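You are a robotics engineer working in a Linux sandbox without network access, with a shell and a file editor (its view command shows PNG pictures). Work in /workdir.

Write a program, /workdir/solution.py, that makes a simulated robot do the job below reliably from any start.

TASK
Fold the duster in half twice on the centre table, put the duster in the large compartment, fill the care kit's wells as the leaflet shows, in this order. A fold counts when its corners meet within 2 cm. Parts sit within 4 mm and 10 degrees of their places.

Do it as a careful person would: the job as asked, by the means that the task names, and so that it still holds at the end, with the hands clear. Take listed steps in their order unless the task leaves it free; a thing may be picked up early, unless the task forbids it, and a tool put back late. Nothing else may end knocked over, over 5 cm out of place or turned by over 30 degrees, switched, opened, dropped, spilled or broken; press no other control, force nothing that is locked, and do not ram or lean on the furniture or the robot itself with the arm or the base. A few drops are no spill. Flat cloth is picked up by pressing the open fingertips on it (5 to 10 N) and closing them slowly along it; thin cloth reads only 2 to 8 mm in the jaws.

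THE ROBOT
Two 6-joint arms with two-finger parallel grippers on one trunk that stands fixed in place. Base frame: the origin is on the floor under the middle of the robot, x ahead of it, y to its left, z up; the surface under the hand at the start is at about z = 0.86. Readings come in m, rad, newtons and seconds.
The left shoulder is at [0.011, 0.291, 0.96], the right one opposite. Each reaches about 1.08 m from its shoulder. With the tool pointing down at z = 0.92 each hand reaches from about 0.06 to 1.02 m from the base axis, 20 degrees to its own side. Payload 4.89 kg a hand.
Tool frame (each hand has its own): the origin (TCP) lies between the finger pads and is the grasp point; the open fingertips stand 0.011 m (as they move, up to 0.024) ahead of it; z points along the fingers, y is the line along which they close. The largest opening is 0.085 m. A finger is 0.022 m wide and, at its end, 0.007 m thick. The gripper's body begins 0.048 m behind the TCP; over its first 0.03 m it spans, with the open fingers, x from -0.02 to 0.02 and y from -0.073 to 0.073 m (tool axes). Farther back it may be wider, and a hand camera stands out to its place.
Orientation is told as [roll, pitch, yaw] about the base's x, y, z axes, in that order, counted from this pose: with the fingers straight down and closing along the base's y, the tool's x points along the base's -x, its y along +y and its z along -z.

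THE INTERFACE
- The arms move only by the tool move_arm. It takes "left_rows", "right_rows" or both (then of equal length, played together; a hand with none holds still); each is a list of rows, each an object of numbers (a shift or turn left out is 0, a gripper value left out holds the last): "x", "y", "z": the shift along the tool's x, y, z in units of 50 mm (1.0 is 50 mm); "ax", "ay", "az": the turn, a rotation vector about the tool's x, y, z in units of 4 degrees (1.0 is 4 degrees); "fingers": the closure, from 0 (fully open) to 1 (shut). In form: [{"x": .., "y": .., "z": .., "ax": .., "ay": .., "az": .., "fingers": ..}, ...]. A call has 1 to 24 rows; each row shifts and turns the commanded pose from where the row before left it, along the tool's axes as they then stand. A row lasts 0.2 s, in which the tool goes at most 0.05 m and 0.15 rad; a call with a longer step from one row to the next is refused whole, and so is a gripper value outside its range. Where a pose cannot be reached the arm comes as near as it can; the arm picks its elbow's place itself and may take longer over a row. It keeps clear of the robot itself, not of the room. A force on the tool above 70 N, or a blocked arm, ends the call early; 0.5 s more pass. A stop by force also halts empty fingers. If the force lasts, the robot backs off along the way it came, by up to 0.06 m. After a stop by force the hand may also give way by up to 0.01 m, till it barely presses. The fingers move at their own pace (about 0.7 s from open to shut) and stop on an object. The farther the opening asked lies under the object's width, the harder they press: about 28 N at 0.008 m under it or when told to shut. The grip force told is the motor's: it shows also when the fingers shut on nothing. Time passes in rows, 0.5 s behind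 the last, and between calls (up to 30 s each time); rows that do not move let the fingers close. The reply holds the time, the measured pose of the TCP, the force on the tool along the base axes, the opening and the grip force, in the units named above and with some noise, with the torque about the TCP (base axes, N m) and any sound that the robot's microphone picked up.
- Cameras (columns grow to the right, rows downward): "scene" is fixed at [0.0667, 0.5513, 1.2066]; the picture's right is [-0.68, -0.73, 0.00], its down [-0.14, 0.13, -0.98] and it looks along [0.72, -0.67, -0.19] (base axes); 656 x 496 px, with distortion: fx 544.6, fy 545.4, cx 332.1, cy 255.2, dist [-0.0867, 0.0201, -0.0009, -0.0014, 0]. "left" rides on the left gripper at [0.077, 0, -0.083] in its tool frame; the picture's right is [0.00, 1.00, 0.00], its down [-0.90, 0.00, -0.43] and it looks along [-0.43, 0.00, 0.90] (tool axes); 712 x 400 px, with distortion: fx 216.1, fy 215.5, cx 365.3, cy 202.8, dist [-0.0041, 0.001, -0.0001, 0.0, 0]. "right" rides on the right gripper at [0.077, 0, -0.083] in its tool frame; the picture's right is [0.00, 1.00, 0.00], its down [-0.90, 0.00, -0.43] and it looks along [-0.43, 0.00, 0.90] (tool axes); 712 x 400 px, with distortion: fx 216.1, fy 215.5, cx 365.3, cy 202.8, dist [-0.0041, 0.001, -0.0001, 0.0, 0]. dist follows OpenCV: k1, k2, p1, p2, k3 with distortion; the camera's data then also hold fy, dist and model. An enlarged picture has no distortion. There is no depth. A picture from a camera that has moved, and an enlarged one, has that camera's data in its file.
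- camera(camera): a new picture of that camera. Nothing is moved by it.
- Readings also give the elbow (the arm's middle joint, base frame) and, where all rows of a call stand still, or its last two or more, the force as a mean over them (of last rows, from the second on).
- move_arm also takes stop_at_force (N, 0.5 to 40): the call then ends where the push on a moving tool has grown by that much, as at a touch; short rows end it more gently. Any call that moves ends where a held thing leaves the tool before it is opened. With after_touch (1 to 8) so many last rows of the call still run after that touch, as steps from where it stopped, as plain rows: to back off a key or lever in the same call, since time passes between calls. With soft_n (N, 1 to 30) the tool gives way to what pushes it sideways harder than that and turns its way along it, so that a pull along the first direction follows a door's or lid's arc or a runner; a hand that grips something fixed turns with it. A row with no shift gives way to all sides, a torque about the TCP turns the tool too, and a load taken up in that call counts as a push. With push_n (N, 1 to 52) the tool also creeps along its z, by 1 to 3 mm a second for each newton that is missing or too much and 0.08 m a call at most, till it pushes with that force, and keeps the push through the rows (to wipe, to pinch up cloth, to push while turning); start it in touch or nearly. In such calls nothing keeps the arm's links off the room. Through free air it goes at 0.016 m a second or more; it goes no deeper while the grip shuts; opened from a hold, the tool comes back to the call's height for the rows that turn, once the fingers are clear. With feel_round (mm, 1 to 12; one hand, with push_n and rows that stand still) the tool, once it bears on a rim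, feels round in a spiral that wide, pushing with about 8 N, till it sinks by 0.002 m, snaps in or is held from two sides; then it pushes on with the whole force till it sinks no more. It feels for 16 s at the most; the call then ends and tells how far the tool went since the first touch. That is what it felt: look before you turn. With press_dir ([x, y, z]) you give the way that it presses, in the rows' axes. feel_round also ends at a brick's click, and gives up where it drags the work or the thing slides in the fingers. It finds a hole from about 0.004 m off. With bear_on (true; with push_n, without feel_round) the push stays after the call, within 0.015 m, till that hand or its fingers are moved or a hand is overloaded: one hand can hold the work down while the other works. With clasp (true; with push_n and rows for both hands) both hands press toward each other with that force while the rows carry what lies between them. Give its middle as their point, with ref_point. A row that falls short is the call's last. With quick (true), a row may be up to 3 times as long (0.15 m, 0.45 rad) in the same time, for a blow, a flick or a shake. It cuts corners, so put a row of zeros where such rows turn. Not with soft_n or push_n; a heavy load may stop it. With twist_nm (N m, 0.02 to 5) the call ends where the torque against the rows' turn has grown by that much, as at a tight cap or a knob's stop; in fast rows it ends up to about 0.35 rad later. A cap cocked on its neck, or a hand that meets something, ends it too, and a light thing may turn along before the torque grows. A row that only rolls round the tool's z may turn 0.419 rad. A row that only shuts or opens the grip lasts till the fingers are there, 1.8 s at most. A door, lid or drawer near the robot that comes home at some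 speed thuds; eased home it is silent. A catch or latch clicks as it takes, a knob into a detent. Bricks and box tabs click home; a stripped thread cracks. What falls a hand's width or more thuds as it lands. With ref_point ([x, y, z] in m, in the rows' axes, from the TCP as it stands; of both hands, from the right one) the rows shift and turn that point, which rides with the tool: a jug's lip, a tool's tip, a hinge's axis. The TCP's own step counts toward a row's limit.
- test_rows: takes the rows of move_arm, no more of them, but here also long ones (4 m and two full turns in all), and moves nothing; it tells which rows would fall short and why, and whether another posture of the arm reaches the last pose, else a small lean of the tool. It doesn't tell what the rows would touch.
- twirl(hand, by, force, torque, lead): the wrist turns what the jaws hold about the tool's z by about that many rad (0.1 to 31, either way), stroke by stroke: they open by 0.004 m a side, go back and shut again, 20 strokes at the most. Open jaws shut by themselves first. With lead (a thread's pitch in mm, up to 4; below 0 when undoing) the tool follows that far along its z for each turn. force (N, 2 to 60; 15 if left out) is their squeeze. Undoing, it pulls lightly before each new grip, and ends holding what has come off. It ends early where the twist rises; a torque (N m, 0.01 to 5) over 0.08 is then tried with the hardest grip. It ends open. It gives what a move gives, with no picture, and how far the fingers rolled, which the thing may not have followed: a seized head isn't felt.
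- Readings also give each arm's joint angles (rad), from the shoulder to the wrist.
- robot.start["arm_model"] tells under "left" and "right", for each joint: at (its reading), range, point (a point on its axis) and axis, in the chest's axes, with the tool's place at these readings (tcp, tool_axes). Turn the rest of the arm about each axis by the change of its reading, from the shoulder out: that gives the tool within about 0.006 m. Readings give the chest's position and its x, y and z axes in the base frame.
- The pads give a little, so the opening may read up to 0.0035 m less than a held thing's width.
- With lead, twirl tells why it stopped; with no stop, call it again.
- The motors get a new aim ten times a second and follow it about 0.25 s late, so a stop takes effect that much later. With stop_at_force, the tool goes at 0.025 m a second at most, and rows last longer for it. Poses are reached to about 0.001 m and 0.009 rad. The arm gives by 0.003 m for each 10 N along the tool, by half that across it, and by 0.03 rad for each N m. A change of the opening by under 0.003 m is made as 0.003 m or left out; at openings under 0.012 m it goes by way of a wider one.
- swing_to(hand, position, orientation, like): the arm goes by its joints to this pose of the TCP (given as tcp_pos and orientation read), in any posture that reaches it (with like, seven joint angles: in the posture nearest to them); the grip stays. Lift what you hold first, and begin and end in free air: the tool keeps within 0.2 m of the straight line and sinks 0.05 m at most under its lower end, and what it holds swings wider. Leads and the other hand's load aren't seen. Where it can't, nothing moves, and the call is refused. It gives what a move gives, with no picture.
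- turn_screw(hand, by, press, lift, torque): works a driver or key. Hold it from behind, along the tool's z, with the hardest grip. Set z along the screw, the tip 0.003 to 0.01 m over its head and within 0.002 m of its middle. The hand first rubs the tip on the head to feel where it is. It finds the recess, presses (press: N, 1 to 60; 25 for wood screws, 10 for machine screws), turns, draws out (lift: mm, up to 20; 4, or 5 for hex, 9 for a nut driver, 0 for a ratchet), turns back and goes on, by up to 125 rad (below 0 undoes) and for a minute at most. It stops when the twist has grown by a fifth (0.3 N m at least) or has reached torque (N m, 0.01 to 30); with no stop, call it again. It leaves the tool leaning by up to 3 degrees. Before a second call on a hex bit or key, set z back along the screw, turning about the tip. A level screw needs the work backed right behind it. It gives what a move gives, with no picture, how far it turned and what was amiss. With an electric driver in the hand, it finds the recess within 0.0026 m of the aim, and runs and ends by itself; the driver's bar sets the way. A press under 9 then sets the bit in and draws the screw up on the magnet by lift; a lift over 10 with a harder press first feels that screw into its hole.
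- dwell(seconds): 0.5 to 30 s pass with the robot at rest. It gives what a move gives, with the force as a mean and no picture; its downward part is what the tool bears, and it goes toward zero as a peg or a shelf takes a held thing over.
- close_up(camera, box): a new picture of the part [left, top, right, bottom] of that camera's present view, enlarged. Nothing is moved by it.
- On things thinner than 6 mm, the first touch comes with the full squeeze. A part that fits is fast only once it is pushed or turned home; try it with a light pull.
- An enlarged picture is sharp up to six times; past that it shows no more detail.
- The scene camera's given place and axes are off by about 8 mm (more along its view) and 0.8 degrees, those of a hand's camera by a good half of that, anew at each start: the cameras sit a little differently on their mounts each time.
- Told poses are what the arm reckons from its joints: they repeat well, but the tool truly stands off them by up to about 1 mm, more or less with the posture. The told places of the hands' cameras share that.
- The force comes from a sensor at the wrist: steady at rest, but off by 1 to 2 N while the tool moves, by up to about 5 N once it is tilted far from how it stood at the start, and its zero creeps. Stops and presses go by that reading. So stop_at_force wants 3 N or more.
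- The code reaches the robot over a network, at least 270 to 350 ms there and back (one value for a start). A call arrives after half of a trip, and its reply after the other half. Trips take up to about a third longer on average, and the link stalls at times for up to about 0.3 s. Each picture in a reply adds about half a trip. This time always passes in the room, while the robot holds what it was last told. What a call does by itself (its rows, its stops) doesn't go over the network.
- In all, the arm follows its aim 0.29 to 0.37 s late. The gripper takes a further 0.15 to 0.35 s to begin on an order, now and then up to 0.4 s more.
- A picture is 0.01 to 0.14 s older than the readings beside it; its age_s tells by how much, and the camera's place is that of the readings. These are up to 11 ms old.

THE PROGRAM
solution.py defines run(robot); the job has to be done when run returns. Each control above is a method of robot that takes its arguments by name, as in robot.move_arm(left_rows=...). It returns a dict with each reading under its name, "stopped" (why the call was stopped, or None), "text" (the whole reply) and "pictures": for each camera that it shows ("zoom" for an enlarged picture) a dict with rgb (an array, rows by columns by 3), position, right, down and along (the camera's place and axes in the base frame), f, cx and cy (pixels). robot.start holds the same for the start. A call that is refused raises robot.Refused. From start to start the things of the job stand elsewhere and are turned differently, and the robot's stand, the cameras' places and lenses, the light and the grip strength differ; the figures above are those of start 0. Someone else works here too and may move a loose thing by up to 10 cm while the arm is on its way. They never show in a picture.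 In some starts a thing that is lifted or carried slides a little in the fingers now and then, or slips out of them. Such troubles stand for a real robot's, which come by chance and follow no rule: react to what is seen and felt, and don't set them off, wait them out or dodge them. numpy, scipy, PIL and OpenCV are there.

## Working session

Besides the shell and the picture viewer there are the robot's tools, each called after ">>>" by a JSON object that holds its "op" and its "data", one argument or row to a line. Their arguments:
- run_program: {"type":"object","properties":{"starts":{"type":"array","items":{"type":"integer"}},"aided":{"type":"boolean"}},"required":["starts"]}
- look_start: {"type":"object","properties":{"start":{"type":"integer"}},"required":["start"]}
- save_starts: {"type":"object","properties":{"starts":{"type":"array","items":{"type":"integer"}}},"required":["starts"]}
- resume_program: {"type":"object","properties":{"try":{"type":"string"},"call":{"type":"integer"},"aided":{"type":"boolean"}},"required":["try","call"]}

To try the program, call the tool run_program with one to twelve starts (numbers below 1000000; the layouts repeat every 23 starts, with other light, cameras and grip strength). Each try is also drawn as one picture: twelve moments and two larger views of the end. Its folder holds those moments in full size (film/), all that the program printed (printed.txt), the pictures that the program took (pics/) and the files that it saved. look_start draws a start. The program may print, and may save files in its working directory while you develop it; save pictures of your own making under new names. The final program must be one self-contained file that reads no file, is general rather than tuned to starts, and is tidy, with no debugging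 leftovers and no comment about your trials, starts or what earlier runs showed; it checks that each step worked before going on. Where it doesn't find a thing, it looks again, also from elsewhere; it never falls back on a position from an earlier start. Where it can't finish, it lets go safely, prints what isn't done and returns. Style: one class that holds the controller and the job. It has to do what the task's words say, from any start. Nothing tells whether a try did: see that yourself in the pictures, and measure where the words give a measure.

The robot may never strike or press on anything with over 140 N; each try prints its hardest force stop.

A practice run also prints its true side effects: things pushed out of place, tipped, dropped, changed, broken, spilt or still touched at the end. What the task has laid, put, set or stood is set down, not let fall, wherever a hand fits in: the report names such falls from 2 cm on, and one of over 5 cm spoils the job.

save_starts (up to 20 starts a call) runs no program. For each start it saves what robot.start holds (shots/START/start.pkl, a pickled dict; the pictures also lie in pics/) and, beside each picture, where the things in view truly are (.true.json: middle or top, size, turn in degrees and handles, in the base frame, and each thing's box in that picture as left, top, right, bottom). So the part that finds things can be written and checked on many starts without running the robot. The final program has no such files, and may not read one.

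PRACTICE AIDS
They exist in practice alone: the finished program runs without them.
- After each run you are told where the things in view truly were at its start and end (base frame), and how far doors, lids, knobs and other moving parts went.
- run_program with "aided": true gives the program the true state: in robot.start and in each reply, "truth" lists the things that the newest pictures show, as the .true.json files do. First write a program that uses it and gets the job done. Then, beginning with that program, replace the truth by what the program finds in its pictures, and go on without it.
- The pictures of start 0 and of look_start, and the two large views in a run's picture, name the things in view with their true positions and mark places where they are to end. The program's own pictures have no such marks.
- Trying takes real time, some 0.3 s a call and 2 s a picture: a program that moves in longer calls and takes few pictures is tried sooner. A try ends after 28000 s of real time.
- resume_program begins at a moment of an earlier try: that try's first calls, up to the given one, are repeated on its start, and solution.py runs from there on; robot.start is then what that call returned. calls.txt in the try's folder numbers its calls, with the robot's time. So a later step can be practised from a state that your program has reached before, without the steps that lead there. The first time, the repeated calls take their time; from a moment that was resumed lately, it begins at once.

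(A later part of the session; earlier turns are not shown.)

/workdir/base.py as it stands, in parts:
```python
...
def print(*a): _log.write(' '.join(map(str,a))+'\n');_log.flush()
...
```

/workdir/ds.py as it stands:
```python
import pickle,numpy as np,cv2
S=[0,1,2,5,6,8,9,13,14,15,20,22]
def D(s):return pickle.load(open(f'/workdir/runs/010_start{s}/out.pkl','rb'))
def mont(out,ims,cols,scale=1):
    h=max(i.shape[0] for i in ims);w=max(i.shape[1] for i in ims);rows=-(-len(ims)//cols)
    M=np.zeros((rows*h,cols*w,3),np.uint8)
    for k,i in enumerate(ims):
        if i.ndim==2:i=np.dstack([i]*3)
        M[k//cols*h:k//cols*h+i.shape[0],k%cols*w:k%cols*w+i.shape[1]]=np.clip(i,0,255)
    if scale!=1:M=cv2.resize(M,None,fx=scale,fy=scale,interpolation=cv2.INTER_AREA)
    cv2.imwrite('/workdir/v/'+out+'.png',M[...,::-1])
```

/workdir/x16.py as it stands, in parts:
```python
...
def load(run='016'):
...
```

```bash
cd /workdir && cat src/30_camera.py
```

```text
    # ---- cameras ----

    def view_of(self, hand, picture):
        told = np.column_stack([picture["right"], picture["down"], picture["along"]])
        view = {"hand": hand, "rgb": picture["rgb"], "told": (vec(*picture["position"]), told),
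                "focal": vec(picture["f"], picture.get("fy", picture["f"])), "centre": vec(picture["cx"], picture["cy"]),
                "dist": picture.get("dist", np.zeros(5)), "tool": self.pose(hand), "opening": self.width(hand)}
        return self.developed(view)

    @staticmethod
    def mounted(view, mount):
        """A view whose told camera pose is corrected by a shift and a turn in the camera's own axes."""
        position, axes = view["told"]
        return {**view, "position": position + axes @ mount[:3], "axes": axes @ turn(mount[3:])}

    def developed(self, view):
        """Adds the corrected pose, balanced colours and the mask of what the fingers leave free."""
        view = self.mounted(view, self.mount[view["hand"]])
        white = self.white[view["hand"]]
        colours = cv2.GaussianBlur((view["rgb"] / (170.0 if white is None else white)).astype(np.float32), (0, 0), 0.8)
        hsv = cv2.cvtColor(colours, cv2.COLOR_RGB2HSV)
        hsv[..., 0] = (hsv[..., 0] + 30) % 360 - 30
        free = np.ones(colours.shape[:2], np.float32)
        point, axes = view["tool"]
        tips, links = self.finger_balls(view["opening"]), self.hand_balls(view["opening"])[:16]
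        for balls, side in itertools.product((tips, links), (-1, 1)):
            cloud = (balls[:, None, :3] + (balls[:, None, 3:] + 0.0015) * CORNERS)[side * balls[:, 1] > 0].reshape(-1, 3)
            self.blank(free, view, point + cloud @ axes.T)
        return {**view, "colours": colours, "tones": np.log(colours + 0.25), "hsv": hsv, "free": free, "likeness": {}}

    @staticmethod
    def blank(mask, view, cloud):
        cv2.fillConvexPoly(mask, cv2.convexHull(np.clip(project(view, cloud), -5000, 5000).astype(np.int32)), 0)

    def picture(self, hand):
        return self.view_of(hand, self.call("camera", camera=hand)["pictures"][hand])

    def close_up(self, hand, points):
        """An enlarged view of the space that the given points span."""
        lens = self.robot.start["pictures"][hand]
        point, axes = self.pose(hand)
        now = self.mounted({"told": (point + axes @ CAMERA_MOUNT, axes @ CAMERA_AXES), "focal": lens["f"],
                            "centre": vec(lens["cx"], lens["cy"]), "dist": np.zeros(5)}, self.mount[hand])
        pixels = project(now, np.reshape(points, (-1, 3)))
        size = vec(*lens["rgb"].shape[1::-1])
        half = np.minimum(np.maximum(np.ptp(pixels, axis=0) / 2, size / 12), size / 2)
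        middle = np.clip((pixels.min(0) + pixels.max(0)) / 2, half, size - half)
        box = [int(round(edge)) for edge in (*(middle - half), *(middle + half))]
        return self.view_of(hand, self.call("close_up", camera=hand, box=box)["pictures"]["zoom"])

    def viewpoint(self, hand, target, distance, axes=TOOL_DOWN, alone=False):
        """A free pose, leant as little as can be from the given axes, that has the target in clear sight."""
        leant, _ = self.leanings(axes)
        for further in (0.0, 0.04, 0.08, 0.14):
            points = target - leant @ ((distance + further) * CLEAR_SIGHT + CAMERA_MOUNT)
            good = self.reachable(hand, points, leant, STRETCH - 0.005)
            good &= self.clearance(hand, points, leant, FULL_OPENING) > 0.02
            good &= alone | (self.apart_from_other(hand, points, leant) > 0.02)
            if good.any():
                return points[np.argmax(good)], leant[np.argmax(good)]
        raise Trouble("no place to look from")

    def look(self, hand, target, distance, extent, axes=TOOL_DOWN):
        """Brings a camera to bear on a box (half sizes: extent) around the target and returns the view."""
        self.travel({hand: self.viewpoint(hand, target, distance, axes)}, FULL_OPENING if self.load[hand] is None else None)
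        self.call("dwell", seconds=0.5)
        return self.close_up(hand, target + extent * CORNERS)

    # ---- finding the case ----

    def well(self, name):
        return placed(self.case, vec(*PARTS[name]["well"], CASE_FLOOR))

    def plate_middle(self):
        return placed(self.case, vec(0, (PLATE_AREA[2] + PLATE_AREA[3]) / 2, PLATE))

    def spot_case(self, view):
        """How well the case's dark rim and free wells can be matched in a wide view, and its place and turn there."""
        step, area, half = 0.002, (0.35, 1.3, -0.9, 0.5), 0.23
        pixels = project(view, grid(area, step, RIM - 0.003))
        plan, shown = sample(view["tones"][..., 1], pixels), sample(view["free"], pixels) > 0.99
        plan[~shown] = plan[shown].mean()
        cells = grid((-half, half + step / 2, -half, half + step / 2), step, 0)
        best = -1.0, None
        for angle in np.radians(np.arange(-42, 43, 3)):
            local = cells @ turn(angle * UP)
            dark = inside(local, CASE_AREA) & ~inside(local, PLATE_AREA)
            used = inside(local, CASE_AREA, 0.012) & ~inside(local, COMPARTMENT_AREA)
            for name, part in PARTS.items():
                well = np.linalg.norm(local[..., :2] - part["well"], axis=-1) < part["shape"][0][0] + WELL_PLAY
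                dark, used = dark | well, used & ~(well & (name in self.seated))
            pattern = ((dark[used].mean() - dark) * used).astype(np.float32)
            weight = (used / used.sum()).astype(np.float32)
            spread = cv2.matchTemplate(plan ** 2, weight, cv2.TM_CCORR) - cv2.matchTemplate(plan, weight, cv2.TM_CCORR) ** 2
            fit = cv2.matchTemplate(plan, pattern, cv2.TM_CCORR) / (used.sum() * pattern[used].std() * np.sqrt(spread + 0.003))
            row, column = np.unravel_index(np.argmax(fit), fit.shape)
            if fit[row, column] > best[0]:
                best = fit[row, column], vec(area[0] + half + row * step, area[2] + half + column * step, angle)
        return best

    def plate_edges(self, eye):
        """Points on the free wells' rims and the plate's border as seen from an eye, the ways onto the plate, and weights."""
        ring = np.array([heading(angle) for angle in np.arange(32) * np.pi / 16])
        pieces = [(vec(*part["well"], PLATE) + (part["shape"][0][0] + WELL_PLAY) * ring, ring, np.ones(len(ring)))
                  for name, part in PARTS.items() if name not in self.seated]
        near, far, right, left = PLATE_AREA
        corners = np.array([(near, right, PLATE), (far, right, PLATE), (far, left, PLATE), (near, left, PLATE)])
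        for start, end in zip(corners, np.roll(corners, -1, 0)):
            inward = np.cross(UP, unit(end - start))
            line = np.linspace(start, end, 22)[1:-1] + (RIM - PLATE) * UP * ((eye - start) @ inward < 0)
            pieces.append((line, np.tile(inward, (len(line), 1)), np.full(len(line), 0.25)))
        return [np.concatenate(column) for column in zip(*pieces)]

    def fit_case(self, views, case, mount=None, reaches=(0.005, 0.002, 0.001), play=0.1):
        """Fits the case, and a camera's mount if one is given, to the plate's edges; also tells the share that fits."""
        guess = np.concatenate([case, [] if mount is None else mount])
        doubt = vec(play, play, 6 * play, *[0.015] * 3, *[0.025] * 3)[:len(guess)]

        def shown(view, values, points):
            return project(view if mount is None else self.mounted(view, values[3:]), placed(values, points))

        def misses(values):
            return np.concatenate([weights * np.sum((shown(view, values, points) - edges) * normals, -1)
                                   for view, points, edges, normals, weights in seen] + [(values - guess) / doubt])

        values, masks = guess, [self.unhidden(view) for view in views]
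        for reach in reaches:
            seen, count = [], 0
            for view, mask in zip(views, masks):
                points, inward, weights = self.plate_edges(in_frame(values, view["position"]))
                pixels = shown(view, values, points)
                normals = unit(shown(view, values, points + 1e-4 * np.cross(inward, UP)) - pixels)[:, ::-1] * vec(-1, 1)
                normals *= np.sign(np.sum(normals * (shown(view, values, points + 1e-4 * inward) - pixels), -1))[:, None]
                span = max(2.0, reach * pixels_per_metre(view, placed(values, points.mean(0))))
                edges, steepness = nearest_edges(view["tones"][..., 1], pixels, normals, span)
                visible = sample(mask, pixels[None])[0] > 0.99
                good = visible & (steepness > 0.015)
                seen.append((view, points[good], edges[good], normals[good], weights[good]))
                count += visible.sum()
            values = least_squares(misses, values, loss="cauchy", f_scale=0.7, x_scale=0.001).x
        gaps = misses(values)[:-len(guess)] / np.concatenate([weights for *_, weights in seen])
        return values, np.sum(np.abs(gaps) < 2.0) / max(count, 16)

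    def set_case(self, case):
        """Takes a new pose of the case, and of the parts that sit in it."""
        self.case = case
        self.fixtures["case"] = [box_on(case, CASE_AREA, TABLE, RIM), box_on(case, PLATE_AREA, PLATE, 2.0),
                                 box_on(case, COMPARTMENT_AREA, CASE_FLOOR + self.lining, 2.0)]
        for name in self.seated:
            self.parts[name] = {"foot": self.well(name), "axis": UP, "mark": 1.0}

    def balance(self, view):
        """Takes the grey board's colour beside the case as that camera's white."""
        local = grid(widened(CASE_AREA, 0.045), 0.004, BOARD)
        pixels = project(view, placed(self.case, local[~inside(local, CASE_AREA, 0.015) & (local[..., 0] < 0)]))[None]
        self.white[view["hand"]] = np.median(sample(view["rgb"], pixels)[sample(view["free"], pixels) > 0.99], 0)

    def find_board(self, view):
        step = 0.002
        self.bench = self.case
        cells = grid(widened(CASE_AREA, 0.2), step, BOARD)
        grey = np.clip(2 - sample(view["hsv"][..., 1], project(view, placed(self.bench, cells))) / 0.07, -1, 1)
        grey[inside(cells, CASE_AREA, 0.02)] = 0
        cover = ndimage.uniform_filter(grey, np.round(BOARD_SIZE / step).astype(int), mode="constant", cval=-1)
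        x, y, _ = cells.reshape(-1, 3)[np.argmax(cover + 2 * inside(cells, (0, 0, 0, 0), 0.06))] - step / 2
        self.board = widened((x, x, y, y), *BOARD_SIZE / 2)
        self.fixtures["board"] = [box_on(self.bench, self.board, TABLE, BOARD)]

    def look_for_case(self):
        """Finds the case from high above and returns the view that shows it."""
        last = [] if self.case is None else [self.case + vec(-0.03, 0, 0)]
        for place in last + [(0.76, -0.2), (0.85, 0.0), (0.8, -0.45)]:
            wide = self.look("right", at_height(place, TABLE), 0.45, vec(0.25, 0.4 if last else 0.5, 0))
            fit, case = self.spot_case(wide)
            if fit > 0.45:
                self.set_case(self.fit_case([wide], case)[0])
                return wide
        raise Trouble("the care kit was not found")

    def find_case(self):
        """Finds the case and its board, and with its wells finds how the right hand's camera is mounted."""
        self.fixtures["unseen"] = [UNSEEN]
        wide = self.look_for_case()
        views = [self.look("right", self.plate_middle(), distance, vec(0.11, 0.07, 0),
                           turn(vec(roll, pitch, 0)) @ turn(yaw * UP) @ TOOL_DOWN)
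                 for yaw, pitch, roll, distance in ((1.4, 0, 0.3, 0.25), (0.6, 0.35, -0.25, 0.33), (0, -0.35, 0, 0.23),
                                                    (-1.4, 0, -0.3, 0.25), (0, 0.15, 0, 0.23))]
        values, fit = self.fit_case(views, self.case, np.zeros(6), (0.007, 0.003, 0.001, 0.001))
        if fit < 0.6:
            raise Trouble("the wells could not be measured")
        self.mount["right"] = values[3:]
        self.set_case(values[:3])
        self.balance(self.developed(wide))
        self.find_board(self.developed(wide))

    def support(self, points, margin=0.0):
        """The height of the surface under points."""
        local = in_frame(self.case, points)
        return np.select([inside(local, PLATE_AREA), inside(local, CASE_AREA),
                          inside(in_frame(self.bench, points), self.board, margin)],
                         [PLATE, CASE_FLOOR + self.lining, BOARD], TABLE)

    # ---- finding the parts ----

    @staticmethod
    def length(name):
        return PARTS[name]["shape"][-1][2]

    def middle(self, name):
        return self.parts[name]["foot"] + self.parts[name]["axis"] * self.length(name) / 2

    def unhidden(self, view, name=None):
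        """The mask of the pixels that neither the fingers nor the parts (but for the named one) cover."""
        mask = view["free"].copy()
        if self.grip:
            self.blank(mask, view, view["tool"][0] + self.load["right"][:-8, :3] @ view["tool"][1].T)
        distances = {other: np.linalg.norm(self.middle(other) - view["position"]) for other in self.parts}
        for other, part in self.parts.items():
            if other != name and part["mark"] > 0 and distances[other] < distances.get(name, 9) + 0.01:
                for radius, low, high, _ in PARTS[other]["shape"]:
                    low = PLATE - CASE_FLOOR if other in self.seated and low == 0 else low - 0.001
                    self.blank(mask, view, outline(view, part["foot"][None], part["axis"][None],
                                                   (radius + 0.001, low, high + 0.001))[0][0])
        return mask

    def outlines(self, name, view, foot, axis, count=8):
        """The colour and the outline of each of a part's cylinders; what is sunk into the plate has no share."""
        shape = PARTS[name]["shape"]
        for index, cylinder in enumerate(shape):
            points, pixels, normals, share = outline(view, foot, axis, cylinder, count, *shape[index + 1:])
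            sunk = (points[..., 2] < PLATE - 0.002) & inside(in_frame(self.case, foot), PLATE_AREA)[:, None]
            yield cylinder[3], points, pixels, normals, share * ~sunk

    def evidence(self, name, views, masks, foot, axis, gap):
        """For arrays of poses: how well the visible outline shows the part's colour against another, and how much is visible."""
        total = seen = 0.0
        for view, mask in zip(views, masks):
            span = (gap * pixels_per_metre(view, foot + axis * self.length(name) / 2))[:, None, None]
            for index, (colour, _, pixels, normals, share) in enumerate(self.outlines(name, view, foot, axis)):
                within, without = pixels - span * normals, pixels + span * normals
                step = np.linalg.norm(sample(view["tones"], within) - sample(view["tones"], without), axis=-1)
                share = (0.4 if index and colour == "black" else 1.0) * share * sample(mask, within)
                tint = sample(likeness(view, colour), within)
                total += np.sum(share * tint * np.minimum(step / COLOURS[colour][3], 1), -1)
                seen += share.sum(-1)
        return total / np.maximum(seen, min(0.3 + 0.3 * len(views), 1.2)), seen

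    def fit_part(self, name, views, foot, axis, play, masks=None):
        """Moves a part's rough pose within its play (shifts, turns) till its outline lies on edges; marks it from 0 to 1.

        Each picture may shift a little as well, as the arm's readings are not exact.
        """
        masks = masks or [self.unhidden(view, name) for view in views]
        half = self.length(name) / 2
        start = foot + half * axis
        scales = [pixels_per_metre(view, start) for view in views]
        values = np.zeros(5 + 2 * len(views))

        def posed(values):
            shifted = [{**view, "centre": view["centre"] + 0.0007 * scale * shift}
                       for view, scale, shift in zip(views, scales, values[5:].reshape(-1, 2))]
            return start + values[:3] @ play[0], turn(values[3:5] @ play[1]), shifted

        def gaps(values):
            centre, turned, shifted = posed(values)
            return np.concatenate([np.sum((project(shifted[index], centre + local @ turned.T) - edges) * normals, -1) / scales[index]
                                   for index, local, edges, normals in seen])

        for reach in (0.005, 0.003, 0.002, 0.001):
            centre, turned, shifted = posed(values)
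            seen, columns = [], []
            for index, (view, mask, scale) in enumerate(zip(shifted, masks, scales)):
                for colour, (points,), (pixels,), (normals,), (share,) in self.outlines(
                        name, view, (centre - half * turned @ axis)[None], (turned @ axis)[None], 16):
                    rough = 0.0007 * (colour == "bristle")
                    edges, steepness = nearest_edges(view["tones"], pixels, normals, max(1.5, (reach + rough) * scale),
                                                     likeness(view, colour), 0.0012 * scale)
                    tint = sample(likeness(view, colour), (edges - 0.0012 * scale * normals)[None])[0]
                    seen.append((index, (points - centre) @ turned, edges, normals))
                    columns.append([share * (sample(mask, pixels[None])[0] > 0.99), 0 * share + rough,
                                    np.minimum(steepness / (0.2 * COLOURS[colour][3]), 1) * (0.5 + 0.5 * tint)])
            shares, roughness, trusts = np.hstack(columns)
            for _ in range(3):
                now = gaps(values)
                slopes = np.stack([gaps(values + 1e-3 * step) - now for step in np.eye(len(values))], 1) / 1e-3
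                weights = shares * trusts / (1 + (now / (0.3 * reach + roughness)) ** 2) / 0.0001 ** 2
                values = values - np.linalg.solve(slopes.T * weights @ slopes + np.eye(len(values)),
                                                  slopes.T * weights @ now + values)
        centre, turned, shifted = posed(values)
        foot, axis = centre - half * turned @ axis, turned @ axis
        fitting = np.sum(shares * trusts * (np.abs(gaps(values)) < 0.0007 + roughness)) / max(shares.sum(), 0.6)
        shown, visible = self.evidence(name, shifted, masks, foot[None], axis[None], 0.0015)
        return {"foot": foot, "axis": axis, "mark": np.sqrt(shown[0] * fitting), "visible": visible[0]}

    def best_fits(self, name, views, masks, foot, axis, play, count):
        """Fits the most promising few of many rough poses."""
        marks = self.evidence(name, views, masks, foot, axis, 0.0025)[0]
        radius, _, body, _ = PARTS[name]["shape"][0]
        others = [other for other, part in self.parts.items() if other == name or part["mark"] == 0]
        for height in (0.3 * body, 0.7 * body):
            marks[self.distance(foot + height * axis, [*others, *self.fixtures]) < radius - 0.004] = 0
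        for _ in range(count):
            best = np.argmax(marks)
            if marks[best] > 0.15:
                yield self.fit_part(name, views, foot[best], axis[best], play(axis[best]), masks)
            marks[(np.linalg.norm(foot - foot[best], axis=1) < 0.012) & (axis @ axis[best] > 0.95)] = 0

    def search(self, name, views, places, askew):
        """The best pose of a part near any of the given places (standing, lying or, if asked, askew) and its close rivals."""
        radius, _, body, colour = PARTS[name]["shape"][0]
        half = self.length(name) / 2
        masks = [self.unhidden(view, name) for view in views]
        floor = places + (self.support(places) - places[:, 2])[:, None] * UP
        lures = []
        for view, mask in zip(views, masks):
            busy = np.linalg.norm(cv2.morphologyEx(view["tones"], cv2.MORPH_GRADIENT, np.ones((3, 3))), axis=-1)
            lure = (likeness(view, colour) * mask * (0.1 + np.minimum(2 * busy / COLOURS[colour][3], 1) ** 2)).astype(np.float32)
            size = radius * view["focal"][0] / max(view["position"][2] - PLATE, 0.1)
            lures.append(cv2.GaussianBlur(lure, (0, 0), size) - 0.7 * cv2.GaussianBlur(lure, (0, 0), 2.5 * size))

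        def tilted(tilt, count, around=2 * np.pi):
            return [np.cos(tilt) * UP + np.sin(tilt) * heading(angle) for angle in np.arange(count) * around / count]

        ends = len(PARTS[name]["shape"])
        postures = [([UP] + tilted(0.38, 4 if half < radius else 0), half, 700), (tilted(np.pi / 2, 10 * ends, np.pi * ends), radius, 700)]
        if askew:
            postures += [(tilted(tilt, 14), body / 2 * np.cos(tilt) + radius * np.sin(tilt) - 0.005, 300) for tilt in (0.4, 0.8, 1.2)]
        found = []
        for axes, rise, count in postures:
            middles = floor + rise * UP
            lure = np.max([sample(image, project(view, middles)[:, None])[:, 0] for view, image in zip(views, lures)], 0)
            middles = middles[np.argsort(-lure)[:count]]
            axis = np.repeat(axes, len(middles), 0)
            foot = np.tile(middles, (len(axes), 1)) - axis * (half if rise == half else body / 2)
            found += self.best_fits(name, views, masks, foot, axis, lambda rough: freedom(rough, 0.01 if askew else 0.003, 0.15),
                                    4 if count > 300 else 2)
        rivals = []
        for part in sorted(found, key=lambda part: -part["mark"]):
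            apart = all(np.linalg.norm(part["foot"] - other["foot"] + half * (part["axis"] - other["axis"])) > 0.02 for other in rivals)
            if apart and part["mark"] > max([0.7 * SURE] + [other["mark"] - 0.15 for other in rivals]):
                rivals.append(part)
        return rivals[:3]

    def top_first(self, name, views, part):
        """Turns a lying part's pose end for end if its seam, or else its place beside the board, says so."""
        foot, axis, length = part["foot"], part["axis"], self.length(name)
        if len(PARTS[name]["shape"]) > 1:
            return part
        vote = 10 * axis[2] if abs(axis[2]) > 0.5 else 0.02 * np.sign(axis @ (foot - at_height(self.bench, foot[2])))
        for view in views if PARTS[name]["seam"] and abs(axis[2]) <= 0.5 else ():
            near = unit(np.cross(axis, np.cross(view["position"] - foot, axis)))
            band = PARTS[name]["shape"][0][0] * turn(np.linspace(-0.9, 0.9, 15)[:, None] * axis) @ near
            for sign, height in ((1, SEAM * length), (-1, (1 - SEAM) * length)):
                pixels = project(view, foot + (height + np.arange(-0.0035, 0.0036, 0.00025))[:, None, None] * axis + band)
                if sample(view["free"], pixels).min() > 0.99:
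                    tones = sample(view["tones"], pixels)
                    line = np.median(np.linalg.norm(2 * tones[5:-5] - tones[:-10] - tones[10:], axis=-1), 1)
                    vote += sign * line.max()
        return part if vote > 0 else {**part, "foot": foot + length * axis, "axis": -axis}

    def levelled(self, name, views, part):
        """A fitted pose made exact if the part plainly stands or lies on a level surface, else None."""
        radius, _, body, _ = PARTS[name]["shape"][0]
        foot, axis = part["foot"], part["axis"]
        under = self.support(foot + np.outer([0.005, body - 0.005], axis))
        if axis[2] > np.cos(0.2):
            top = foot + axis * self.length(name)
            foot, axis = at_height(top, self.support(top, radius / 2)), UP
        elif abs(axis[2]) < 0.3 and under[0] == under[1]:
            foot, axis = at_height(foot, under[0] + radius), unit(at_height(axis, 0))
        else:
            return None
        level = self.fit_part(name, views, foot, axis, freedom(axis))
        in_case = inside(in_frame(self.case, foot), CASE_AREA, 0.01)
        return level if level["mark"] > part["mark"] - 0.15 and not in_case else None

    def inspect(self, name, guess):
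        """Measures a part's doubtful pose from close by and from three sides."""
        half = self.length(name) / 2
        middle = guess["foot"] + half * guess["axis"]
        views = [self.look("right", middle, 0.23, half + 0.025, turn(lean) @ turn(yaw * UP) @ TOOL_DOWN)
                 for yaw, lean in ((1.2, vec(0.3, 0, 0)), (0, vec(0, -0.3, 0)), (-1.2, vec(-0.3, 0, 0)))]
        places = at_height(middle, 0) + grid(widened((0, 0, 0, 0), 0.025), 0.002, 0).reshape(-1, 3)
        fits = [self.fit_part(name, views, guess["foot"], guess["axis"], freedom(guess["axis"], 0.02, 0.3)),
                *self.search(name, views, places, True)]
        part = self.top_first(name, views, max(fits, key=lambda part: part["mark"]))
        log("inspected", name, guess["mark"], part["mark"], self.err(name, part))
        return self.levelled(name, views, part) or part

    def sits(self, name, views):
        """Whether views show a part standing in its well."""
        part = self.fit_part(name, views, self.well(name), UP, freedom(UP, lean=0.15 if len(views) > 1 else 1e-4))
        log("sits", name, len(views), part["mark"], part["visible"], (part["foot"] - self.well(name)) * 1000, part["axis"][2])
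        top = part["foot"] + self.length(name) * (part["axis"] - UP)
        return part["mark"] > (LIKELY if name in self.seated else SURE) and np.linalg.norm(top - self.well(name)) < 0.0045

    def check_case(self):
        """Finds the case anew and sees which parts sit in their wells; returns the views of the plate."""
        self.look_for_case()
        views = [self.look("right", self.plate_middle() + 0.02 * UP, 0.28, vec(0.13, 0.1, 0.02), turn(vec(roll, 0.1, 0)) @ TOOL_DOWN)
                 for roll in (0.4, -0.4)]
        self.set_case(self.fit_case(views, self.case)[0])
        self.seated = {name for name in PARTS if self.sits(name, views)}
        self.set_case(self.case)
        return views

    def survey(self):
        """Looks for all parts: in front of the case first, then farther round for those that are missing."""
        self.fixtures["unseen"] = [UNSEEN]
        views, doubts = self.check_case() if self.parts else [], {}
        wanted = sorted(set(PARTS) - self.seated, key=lambda name: list(COLOURS).index(PARTS[name]["shape"][0][3]))
        for name in set(wanted) & set(self.parts):
            self.parts[name]["mark"] = 0.0
        near, _, right, left = self.board
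        for x, ys in ((near + 0.05, (right + 0.03, (right + left) / 2, left)), (near + 0.2, (left, 0, right - 0.05)),
                      (near + 0.12, (right - 0.12, -0.1, 0.1, left + 0.15))):
            if not wanted:
                break
            views += [self.look("right", placed(self.bench, vec(x, y, PLATE)), 0.31, vec(0.12, 0.19, 0)) for y in ys]
            places = placed(self.bench, grid((near - 0.06, x + 0.13, min(ys) - 0.18, max(ys) + 0.16), 0.004, 0).reshape(-1, 3))
            for name in list(wanted):
                rivals = self.search(name, views, places, len(views) > 5)
                log("search", name, len(views), vec(0, *[r["mark"] for r in rivals]), self.err(name, rivals[0]) if rivals else "")
                if rivals:
                    level = self.levelled(name, views, self.top_first(name, views, rivals[0]))
                    self.parts[name] = level or rivals[0]
                    doubts[name] = [] if level and len(rivals) == 1 else rivals
                    if rivals[0]["mark"] > (SURE if PARTS[name]["shape"][0][3] not in ("black", "white") else 0.55):
                        wanted.remove(name)
        for name, rivals in doubts.items():
            if rivals:
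                self.parts[name] = max((self.inspect(name, rival) for rival in rivals), key=lambda part: part["mark"])
        del self.fixtures["unseen"]
```

```bash
cd /workdir && ls runs | tail -15 && ls runs/018_start0 2>/dev/null | head; cat rp.py ed.py; for d in runs/018_*; do echo $d $(grep -B3 "FOLD 1" $d/log.txt | grep SEEN | head -1 | cut -c1-130); done; nproc
```

```text
017_start4
017_start5
017_start7
018_start10
018_start11
018_start16
018_start17
018_start18
018_start19
018_start21
018_start27
018_start3
018_start4
018_start5
018_start7
# replay of dumped views
import sys,time,pickle,glob
sys.path.insert(0,'/workdir')
def log(*a):pass
exec(''.join(open(f).read() for f in sorted(glob.glob('/workdir/src/[0-8]*.py'))))
from ds import mont
import fake
TN=dict(zip(PARTS,['fret oil bottle','polish bottle','guitar slide','dusting brush','lube stick','bridge pin tube','wax pot','pick tin']))
CareKitJob.err=CareKitJob.note=CareKitJob.cloth_err=lambda *a:''
def recs(run):
    f=open('/workdir/runs/%s/views.pkl'%run,'rb')
    while True:
        try:yield pickle.load(f)
        except (EOFError,pickle.UnpicklingError):return
_F=fake.Fake(0)
def load(r):
    j=CareKitJob(_F);j.__dict__.update(pickle.loads(pickle.dumps(r['job'])));j.state=dict(r['state']);v=dict(r['view']);v['rgb']=cv2.imdecode(v.pop('png'),1)
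    return j,j.developed(v)
def tr(r,name):
    return next((t for t in r['truth'] or [] if t['name']==TN.get(name,name)),None)
def draw(j,n,v,p,im,col=(255,0,255)):
    for c,pts,pix,nn,sh in j.outlines(n,v,p['foot'][None],p['axis'][None],16):
        for q,w in zip(pix[0],sh[0]):
            if w>0 and np.abs(q).max()<2000:cv2.circle(im,tuple(np.round(q).astype(int).tolist()),2,col,-1)
    return im
def text(im,s):cv2.putText(im,s,(4,20),0,0.7,(255,255,0),2);return im

def paint(j,d,truth=None,hold=None):
    c=d['cells'];im=np.clip(d['colours']*170,0,255).astype(np.uint8).copy();o=c[0,0];R=turn(j.bench[2]*UP)
    px=lambda p:tuple(np.round(((vec(*p)-o)@R)[1::-1]*1000).astype(int).tolist())
    for p in d['border'][::3]:cv2.circle(im,px(p),0,(0,0,255),-1)
    for k in d['corners']:
        cv2.circle(im,px(k['point']),4,(0,0,0),1);cv2.putText(im,'%d'%(k['mark']*100),np.add(px(k['point']),(5,-5)).tolist(),0,0.55,(0,0,0),2)
    for i,p in enumerate(truth or []):cv2.drawMarker(im,px(p),(0,160,0),0,12,2)
    if hold is not None:cv2.line(im,px(hold['points'][0]),px(hold['points'][1]),(255,0,255) if hold['inward'] is None else (0,120,255),2)
    return im
def sub(f,a,b,n=1):
    f='/workdir/src/'+f+'.py';s=open(f).read();assert a in s,(f,a[:70]);open(f,'w').write(s.replace(a,b,n))
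def method(f,name,new):
    """replace a whole method"""
    import re
    f='/workdir/src/'+f+'.py';s=open(f).read();m=re.search(r'(    @staticmethod\n)?    def '+name+r'\(.*?(?=\n    (def |@static|# ----)|\Z)',s,re.S);assert m,name
    open(f,'w').write(s[:m.start()]+new.strip('\n')+'\n'+s[m.end():] if new.strip() else s[:m.start()]+s[m.end()+1:])
runs/018_start10 269 SEEN 0 0.89 0.299 0.275 0.89 (29,61,4) (58,353,5) (304,313,44) (279,40,4) | tips (-88,-260,288) (193,270,367) w [85.2, 85.2]
runs/018_start11 597 SEEN 0 0.99 0.302 0.301 0.98 (35,23,7) (321,31,17) (313,321,17) (35,316,1) | tips (-144,-260,285) (173,302,362) w [85.1, 84.8
runs/018_start16 368 SEEN 0 1.00 0.301 0.301 0.97 (23,-2,8) (314,17,1) (316,293,10) (27,291,1) | tips (-154,-464,284) (170,269,365) w [85.0, 85.0]
runs/018_start17 285 SEEN 0 0.93 0.300 0.285 0.91 (47,318,1) (338,310,11) (310,41,15) (26,60,4) | tips (-101,-362,288) (197,269,366) w [85.3, 85.3
runs/018_start18 282 SEEN 0 0.99 0.301 0.299 0.97 (36,28,1) (28,319,3) (312,335,13) (318,52,17) | tips (-94,-362,284) (208,269,366) w [85.2, 85.2]
runs/018_start19 336 SEEN 0 0.82 0.298 0.264 0.82 (241,33,3) (233,320,5) (29,330,1) (35,32,1) | tips (-201,-362,286) (137,268,362) w [85.1, 84.7]
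runs/018_start21 326 SEEN 0 0.99 0.301 0.299 0.97 (314,321,1) (311,32,1) (24,28,1) (29,319,8) | tips (-98,-360,289) (204,274,366) w [85.1, 85.1] F
runs/018_start27 440 SEEN 0 0.81 0.309 0.245 0.79 (233,40,2) (236,326,4) (43,340,1) (45,46,4) | tips (-99,-463,283) (210,235,366) w [84.7, 85.3] F
runs/018_start3 372 SEEN 0 0.80 0.302 0.256 0.79 (35,22,1) (36,308,16) (232,323,2) (235,37,3) | tips (-94,-360,287) (206,279,365) w [84.8, 84.8]
runs/018_start4 196 SEEN 0 0.88 0.299 0.285 0.87 (278,42,1) (58,39,9) (55,332,2) (335,297,8) | tips (-93,-460,284) (209,242,367) w [85.3, 85.3] F
runs/018_start5 204 SEEN 0 0.89 0.298 0.296 0.88 (27,49,1) (321,40,9) (320,324,10) (80,341,1) | tips (-96,-361,287) (207,273,365) w [85.3, 85.3]
runs/018_start7 312 SEEN 0 0.98 0.304 0.298 0.97 (25,20,1) (53,311,3) (312,315,17) (304,35,18) | tips (-206,-412,288) (137,269,361) w [85.2, 85.2
2
```

```bash
cd /workdir && ls runs/018_start21 && grep -n -E "^ ?3(1|2)[0-9]" runs/018_start21/log.txt | cut -c1-160 | head; awk 'NR>1' runs/018_start21/calls.txt | grep -n -E " 32[0-9]\.| 33[0-9]\." | head -12 | cut -c1-200; head -5 runs/018_start21/calls.txt | cut -c1-200; python3 -c "
import pickle
s=pickle.load(open('shots/0/start.pkl','rb'))
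import pprint
pprint.pprint(s['arm_model'],width=200,compact=True)
" | head -50
```

```text
calls.txt
film
film.png
log.txt
pics
printed.txt
solution.py
views.pkl
45: 316 down 0.92 (293,324,12) (291,37,14) (24,28,1) (29,319,8) | tips (291,54,14) (293,310,14) w [2.6, 2.6] F [[0, 0, 0], [-1, -1, 0]]
46: 319 opened 0.97 (314,321,1) (311,32,1) (24,28,1) (29,319,8) | tips (292,54,15) (293,310,14) w [29.4, 29.4] F 
47: 326 SEEN 0 0.99 0.301 0.299 0.97 (314,321,1) (311,32,1) (24,28,1) (29,319,8) | tips (-98,-360,289) (204,274,366) w [85.1, 85.1] F 
48: 326 creases [np.float64(0.19), np.float64(0.19), np.float64(0.4), np.float64(0.4), np.float64(0.2), np.float64(0.2), np.float64(0.2), np.float64(0.2)]
49: 326 FOLD 1 0.0 (1, -1) line [0.018, 1.0, 0.0] side [-135, -138, 149, 149] span 266 {'deep': 0.0, 'push': 7, 'open': 0.045, 'hem': 0.028, 'crease': 0.028, 'b
128:129 321.0 s move_arm
129:130 325.2 s move_arm
130:131 326.5 s dwell
131:132 326.8 s close_up
132:133 331.9 s move_arm
133:134 333.5 s move_arm
134:135 335.5 s move_arm
1 2.1 s move_arm
2 4.5 s move_arm
3 5.8 s dwell
4 6.2 s close_up
5 10.6 s move_arm
{'left': {'at': [0.36355, -0.03089, 0.0, 1.48772, 1.4563, 1.57062, 0.36355],
          'axis': [[0.0, 0.0, -1.0], [0.3557, 0.9346, 0.0], [0.0, 0.0, 0.0], [0.3557, 0.9346, 0.0], [-0.3557, -0.9346, 0.0], [0.9346, -0.3557, -0.0006], [0.0006, 0.0, 1.0]],
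          'point': [[0.06, 0.42, 0.0], [0.0109, 0.291, 0.0], [0.0109, 0.291, 0.0], [0.0453, 0.4181, 0.4248], [0.4093, 0.2796, 0.4693], [0.3641, 0.1609, 0.4693], [0.4575, 0.1253, 0.3693]],
          'range': [[-2.96706, 2.96706], [-1.65806, 1.95477], [0.0, 0.0], [0.03491, 2.86234], [-1.15192, 4.76475], [-2.96706, 2.96706], [-3.05433, 3.05433]],
          'slides': [False, False, False, False, False, False, False],
          'tcp': [0.4574, 0.1253, 0.2272],
          'tool_axes': [[-1.0, 0.0001, 0.0006], [0.0001, 1.0, 0.0], [-0.0006, 0.0, -1.0]]},
 'right': {'at': [0.01815, -0.01449, 0.0, 1.58092, 1.56608, 1.57097, 0.01798],
           'axis': [[0.0, 0.0, 1.0], [-0.0182, 0.9998, 0.0], [0.0, 0.0, 0.0], [-0.0182, 0.9998, 0.0], [0.0182, -0.9998, 0.0], [-0.9998, -0.0182, 0.0002], [-0.0002, -0.0002, -1.0]],
           'point': [[0.06, -0.42, 0.0], [0.0575, -0.282, 0.0], [0.0575, -0.282, 0.0], [0.0537, -0.4131, 0.425], [0.4456, -0.406, 0.4267], [0.4433, -0.279, 0.4267], [0.5433, -0.2772, 0.3267]],
           'range': [[-2.96706, 2.96706], [-1.65806, 1.95477], [0.0, 0.0], [0.03491, 2.86234], [-1.15192, 4.76475], [-2.96706, 2.96706], [-3.05433, 3.05433]],
           'slides': [False, False, False, False, False, False, False],
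           'tcp': [0.5433, -0.2772, 0.1846],
           'tool_axes': [[-1.0, -0.0002, 0.0002], [-0.0002, 1.0, -0.0002], [-0.0002, -0.0002, -1.0]]}}
```

```bash
cd /workdir && cat t8.py cv.py fake.py; cat shots/0/pics/000_scene.true.json | python3 -c "
import json,sys
d=json.load(sys.stdin)
for t in (d if isinstance(d,list) else d.get('things',d)):
    if 'duster' in t['name'] or 'compart' in t['name'] or 'table' in t['name']:print(t)"
```

```text
# cloth planner test on true layouts with the kinematic stand-in
from t6 import *
import solution
def square(j,m,a,b,ang=0):
    e=heading(ang);f=np.cross(UP,e);C=[m+sx*a/2*e+sy*b/2*f for sx,sy in((-1,-1),(1,-1),(1,1),(-1,1))]
    border=np.vstack([np.linspace(C[i],C[(i+1)%4],int(np.linalg.norm(C[i]-C[(i+1)%4])*1000),endpoint=False) for i in range(4)])
    cs=corners_of(border)
    for c in cs:c['mark']=c['square']
    return {'border':border,'corners':cs,'area':a*b,'middle':m}
solution.log=lambda *a:print('  ',*[np.round(x,2) if isinstance(x,(float,np.ndarray)) else x for x in a if x is not P],end='') if a[0] in('FOLD','STOW','SPREAD') else 0
CareKitJob.cloth_err=CareKitJob.crease_err=lambda *a:''
def note(s,t):
    if t in('pressed','down'):print('',t,np.round([np.degrees(np.arccos(-s.pose(h)[1][2,2])) for h in HANDS]),*([np.round((in_frame(s.bench,s.tips())[0]-vec(s.zone[0],s.zone[2],TABLE))*1000)] if t=='down' else []),end='')
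CareKitJob.note=note;CareKitJob.pinching=lambda s:np.array([True,True])
_p=CareKitJob.play;gap=[1,0]
def p(s,paths,*a,**k):
    if len(paths)==2:gap[0]=min(gap[0],s.arms_apart(paths['right'],paths['left'],.0).min());gap[1]=max(gap[1],*[np.degrees(np.arccos(-x[1][:,2,2].clip(-1,1))).max() for x in paths.values()])
    return _p(s,paths,*a,**k)
CareKitJob.play=p
def G():print('  gap %.3f lean %.0f  %.1fs'%(*gap,time.time()-t0));gap[:]=1,0
for s in map(int,sys.argv[1:]):
    j=world(s);print(s,j.case);t0=time.time();j.zone=(-.229,.204,.222,.69);j.fixtures['dispenser']=[box_on(j.bench,(-.03,.5,.685,1.2),TABLE,TABLE+.21)]
    j.parts={n:p for n,p in j.parts.items() if p['foot'][1]-j.case[1]<.157};w=vec(1,0,0)
    try:
        d=square(j,placed(j.bench,vec(-.05,.41,TABLE)),.29,.29)
        j.spread(j.edge_holds(d));G();j.rest(*HANDS)
        j.fold(max((j.first_crease(d,h) for h in j.edge_holds(d) if h['ends']),key=lambda h:h['worth'])['points'],1);m=j.tips().mean(0)-.06*w;m[2]=TABLE;G();j.rest(*HANDS)
        d=square(j,m,.15,.296)
        j.fold(j.second_crease(d),2);m=j.tips().mean(0)-.06*w;m[2]=TABLE;G();j.rest(*HANDS)
        d=square(j,m,.152,.152);j.stow(d);G();j.rest(*HANDS)
    except Trouble as e:print('  TROUBLE',e)
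# montage of the duster's plan views: cv.py run starts...
from rp import *
import os
ims=[];N=int(os.environ.get('N',6));K=int(os.environ.get('SKIP',0))
for s in sys.argv[2:]:
    row=[]
    for r in [r for r in recs(f'{sys.argv[1]}_start{s}') if r['by'][0]=='see_duster'][K:K+N]:
        j,v=load(r);near,far,right,left=j.zone
        d=j.duster_in(v,(near+.002,far,right-.04,left))
        if d is None:continue
        H=sorted((j.edge_holds(d) if d['area']>.33*DUSTER**2 else [])+j.tip_holds(d),key=lambda h:-h['worth'])
        t=tr(r,'duster');im=paint(j,d,t and t['own_corners'],H[0] if H else None)[:400,:470].copy()
        row.append(text(im,'%s t%d %.2f'%(s,r['t'],d['area']/DUSTER**2)))
    ims+=row+[np.zeros((9,9,3),np.uint8)]*(N-len(row))
mont('a',ims,N,float(os.environ.get('SC',0.62)))
# kinematic stand-in for the robot: catches coding errors before a real try
import pickle,numpy as np,json
from scipy.spatial.transform import Rotation as Rot
from tr import truth
D=np.diag([-1.,1,-1])
class Fake:
    class Refused(Exception):pass
    def __init__(s,k):
        s.start=pickle.load(open(f'/workdir/shots/{k}/start.pkl','rb'));s.start['truth']=list(truth(k).values());s.st={a:b for a,b in s.start.items() if a!='pictures'};s.n=0
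    def move_arm(s,**kw):
        for h in('left','right'):
            rows=kw.get(h+'_rows',[]);assert len(rows)<=24;s.n+=len(rows)
            p=np.array(s.st[h+'_tcp_pos']);R=Rot.from_euler('xyz',s.st[h+'_orientation']).as_matrix()@D
            for r in rows:
                d=np.array([r[k] for k in'xyz'])*0.05;a=np.radians([4*r['a'+k] for k in'xyz']);q=3 if kw.get('quick') else 1
                assert np.linalg.norm(d)<=0.05*q and np.linalg.norm(a)<=0.15*q,(d,a)
                p=p+R@d;R=R@Rot.from_rotvec(a).as_matrix()
                if 'fingers' in r:s.st[h+'_grip_width']=max(0.002,0.085*(1-r['fingers']))
            s.st[h+'_tcp_pos']=p.tolist();s.st[h+'_orientation']=Rot.from_matrix(R@D).as_euler('xyz').tolist()
        return dict(s.st,text='',stopped=None)
    def dwell(s,**k):return dict(s.st)
    def camera(s,camera):return {'pictures':{camera:s.start['pictures'][camera]},'text':'','stopped':None}
    def close_up(s,camera,box):return {'pictures':{'zoom':s.start['pictures'][camera]},'text':'','stopped':None}
{'name': 'duster', 'centre': [0.785, 0.208, 0.88], 'corners': [[0.746, 0.293, 0.873], [0.749, 0.122, 0.868], [0.855, 0.131, 0.861], [0.791, 0.311, 0.861]], 'top_z': 0.931, 'own_corners': [[0.81, 0.099, 0.861], [0.827, 0.204, 0.861], [0.791, 0.311, 0.861], [0.749, 0.122, 0.868]], 'lies_open': 0.21, 'box': [117, 345, 246, 408]}
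{'name': 'centre table', 'top': [1.015, 0.1, 0.86], 'size': [1.46, 0.89], 'yaw': 90.0}
{'name': 'large compartment', 'top': [0.779, -0.161, 0.875], 'size': [0.202, 0.2], 'yaw': -90.0}
```

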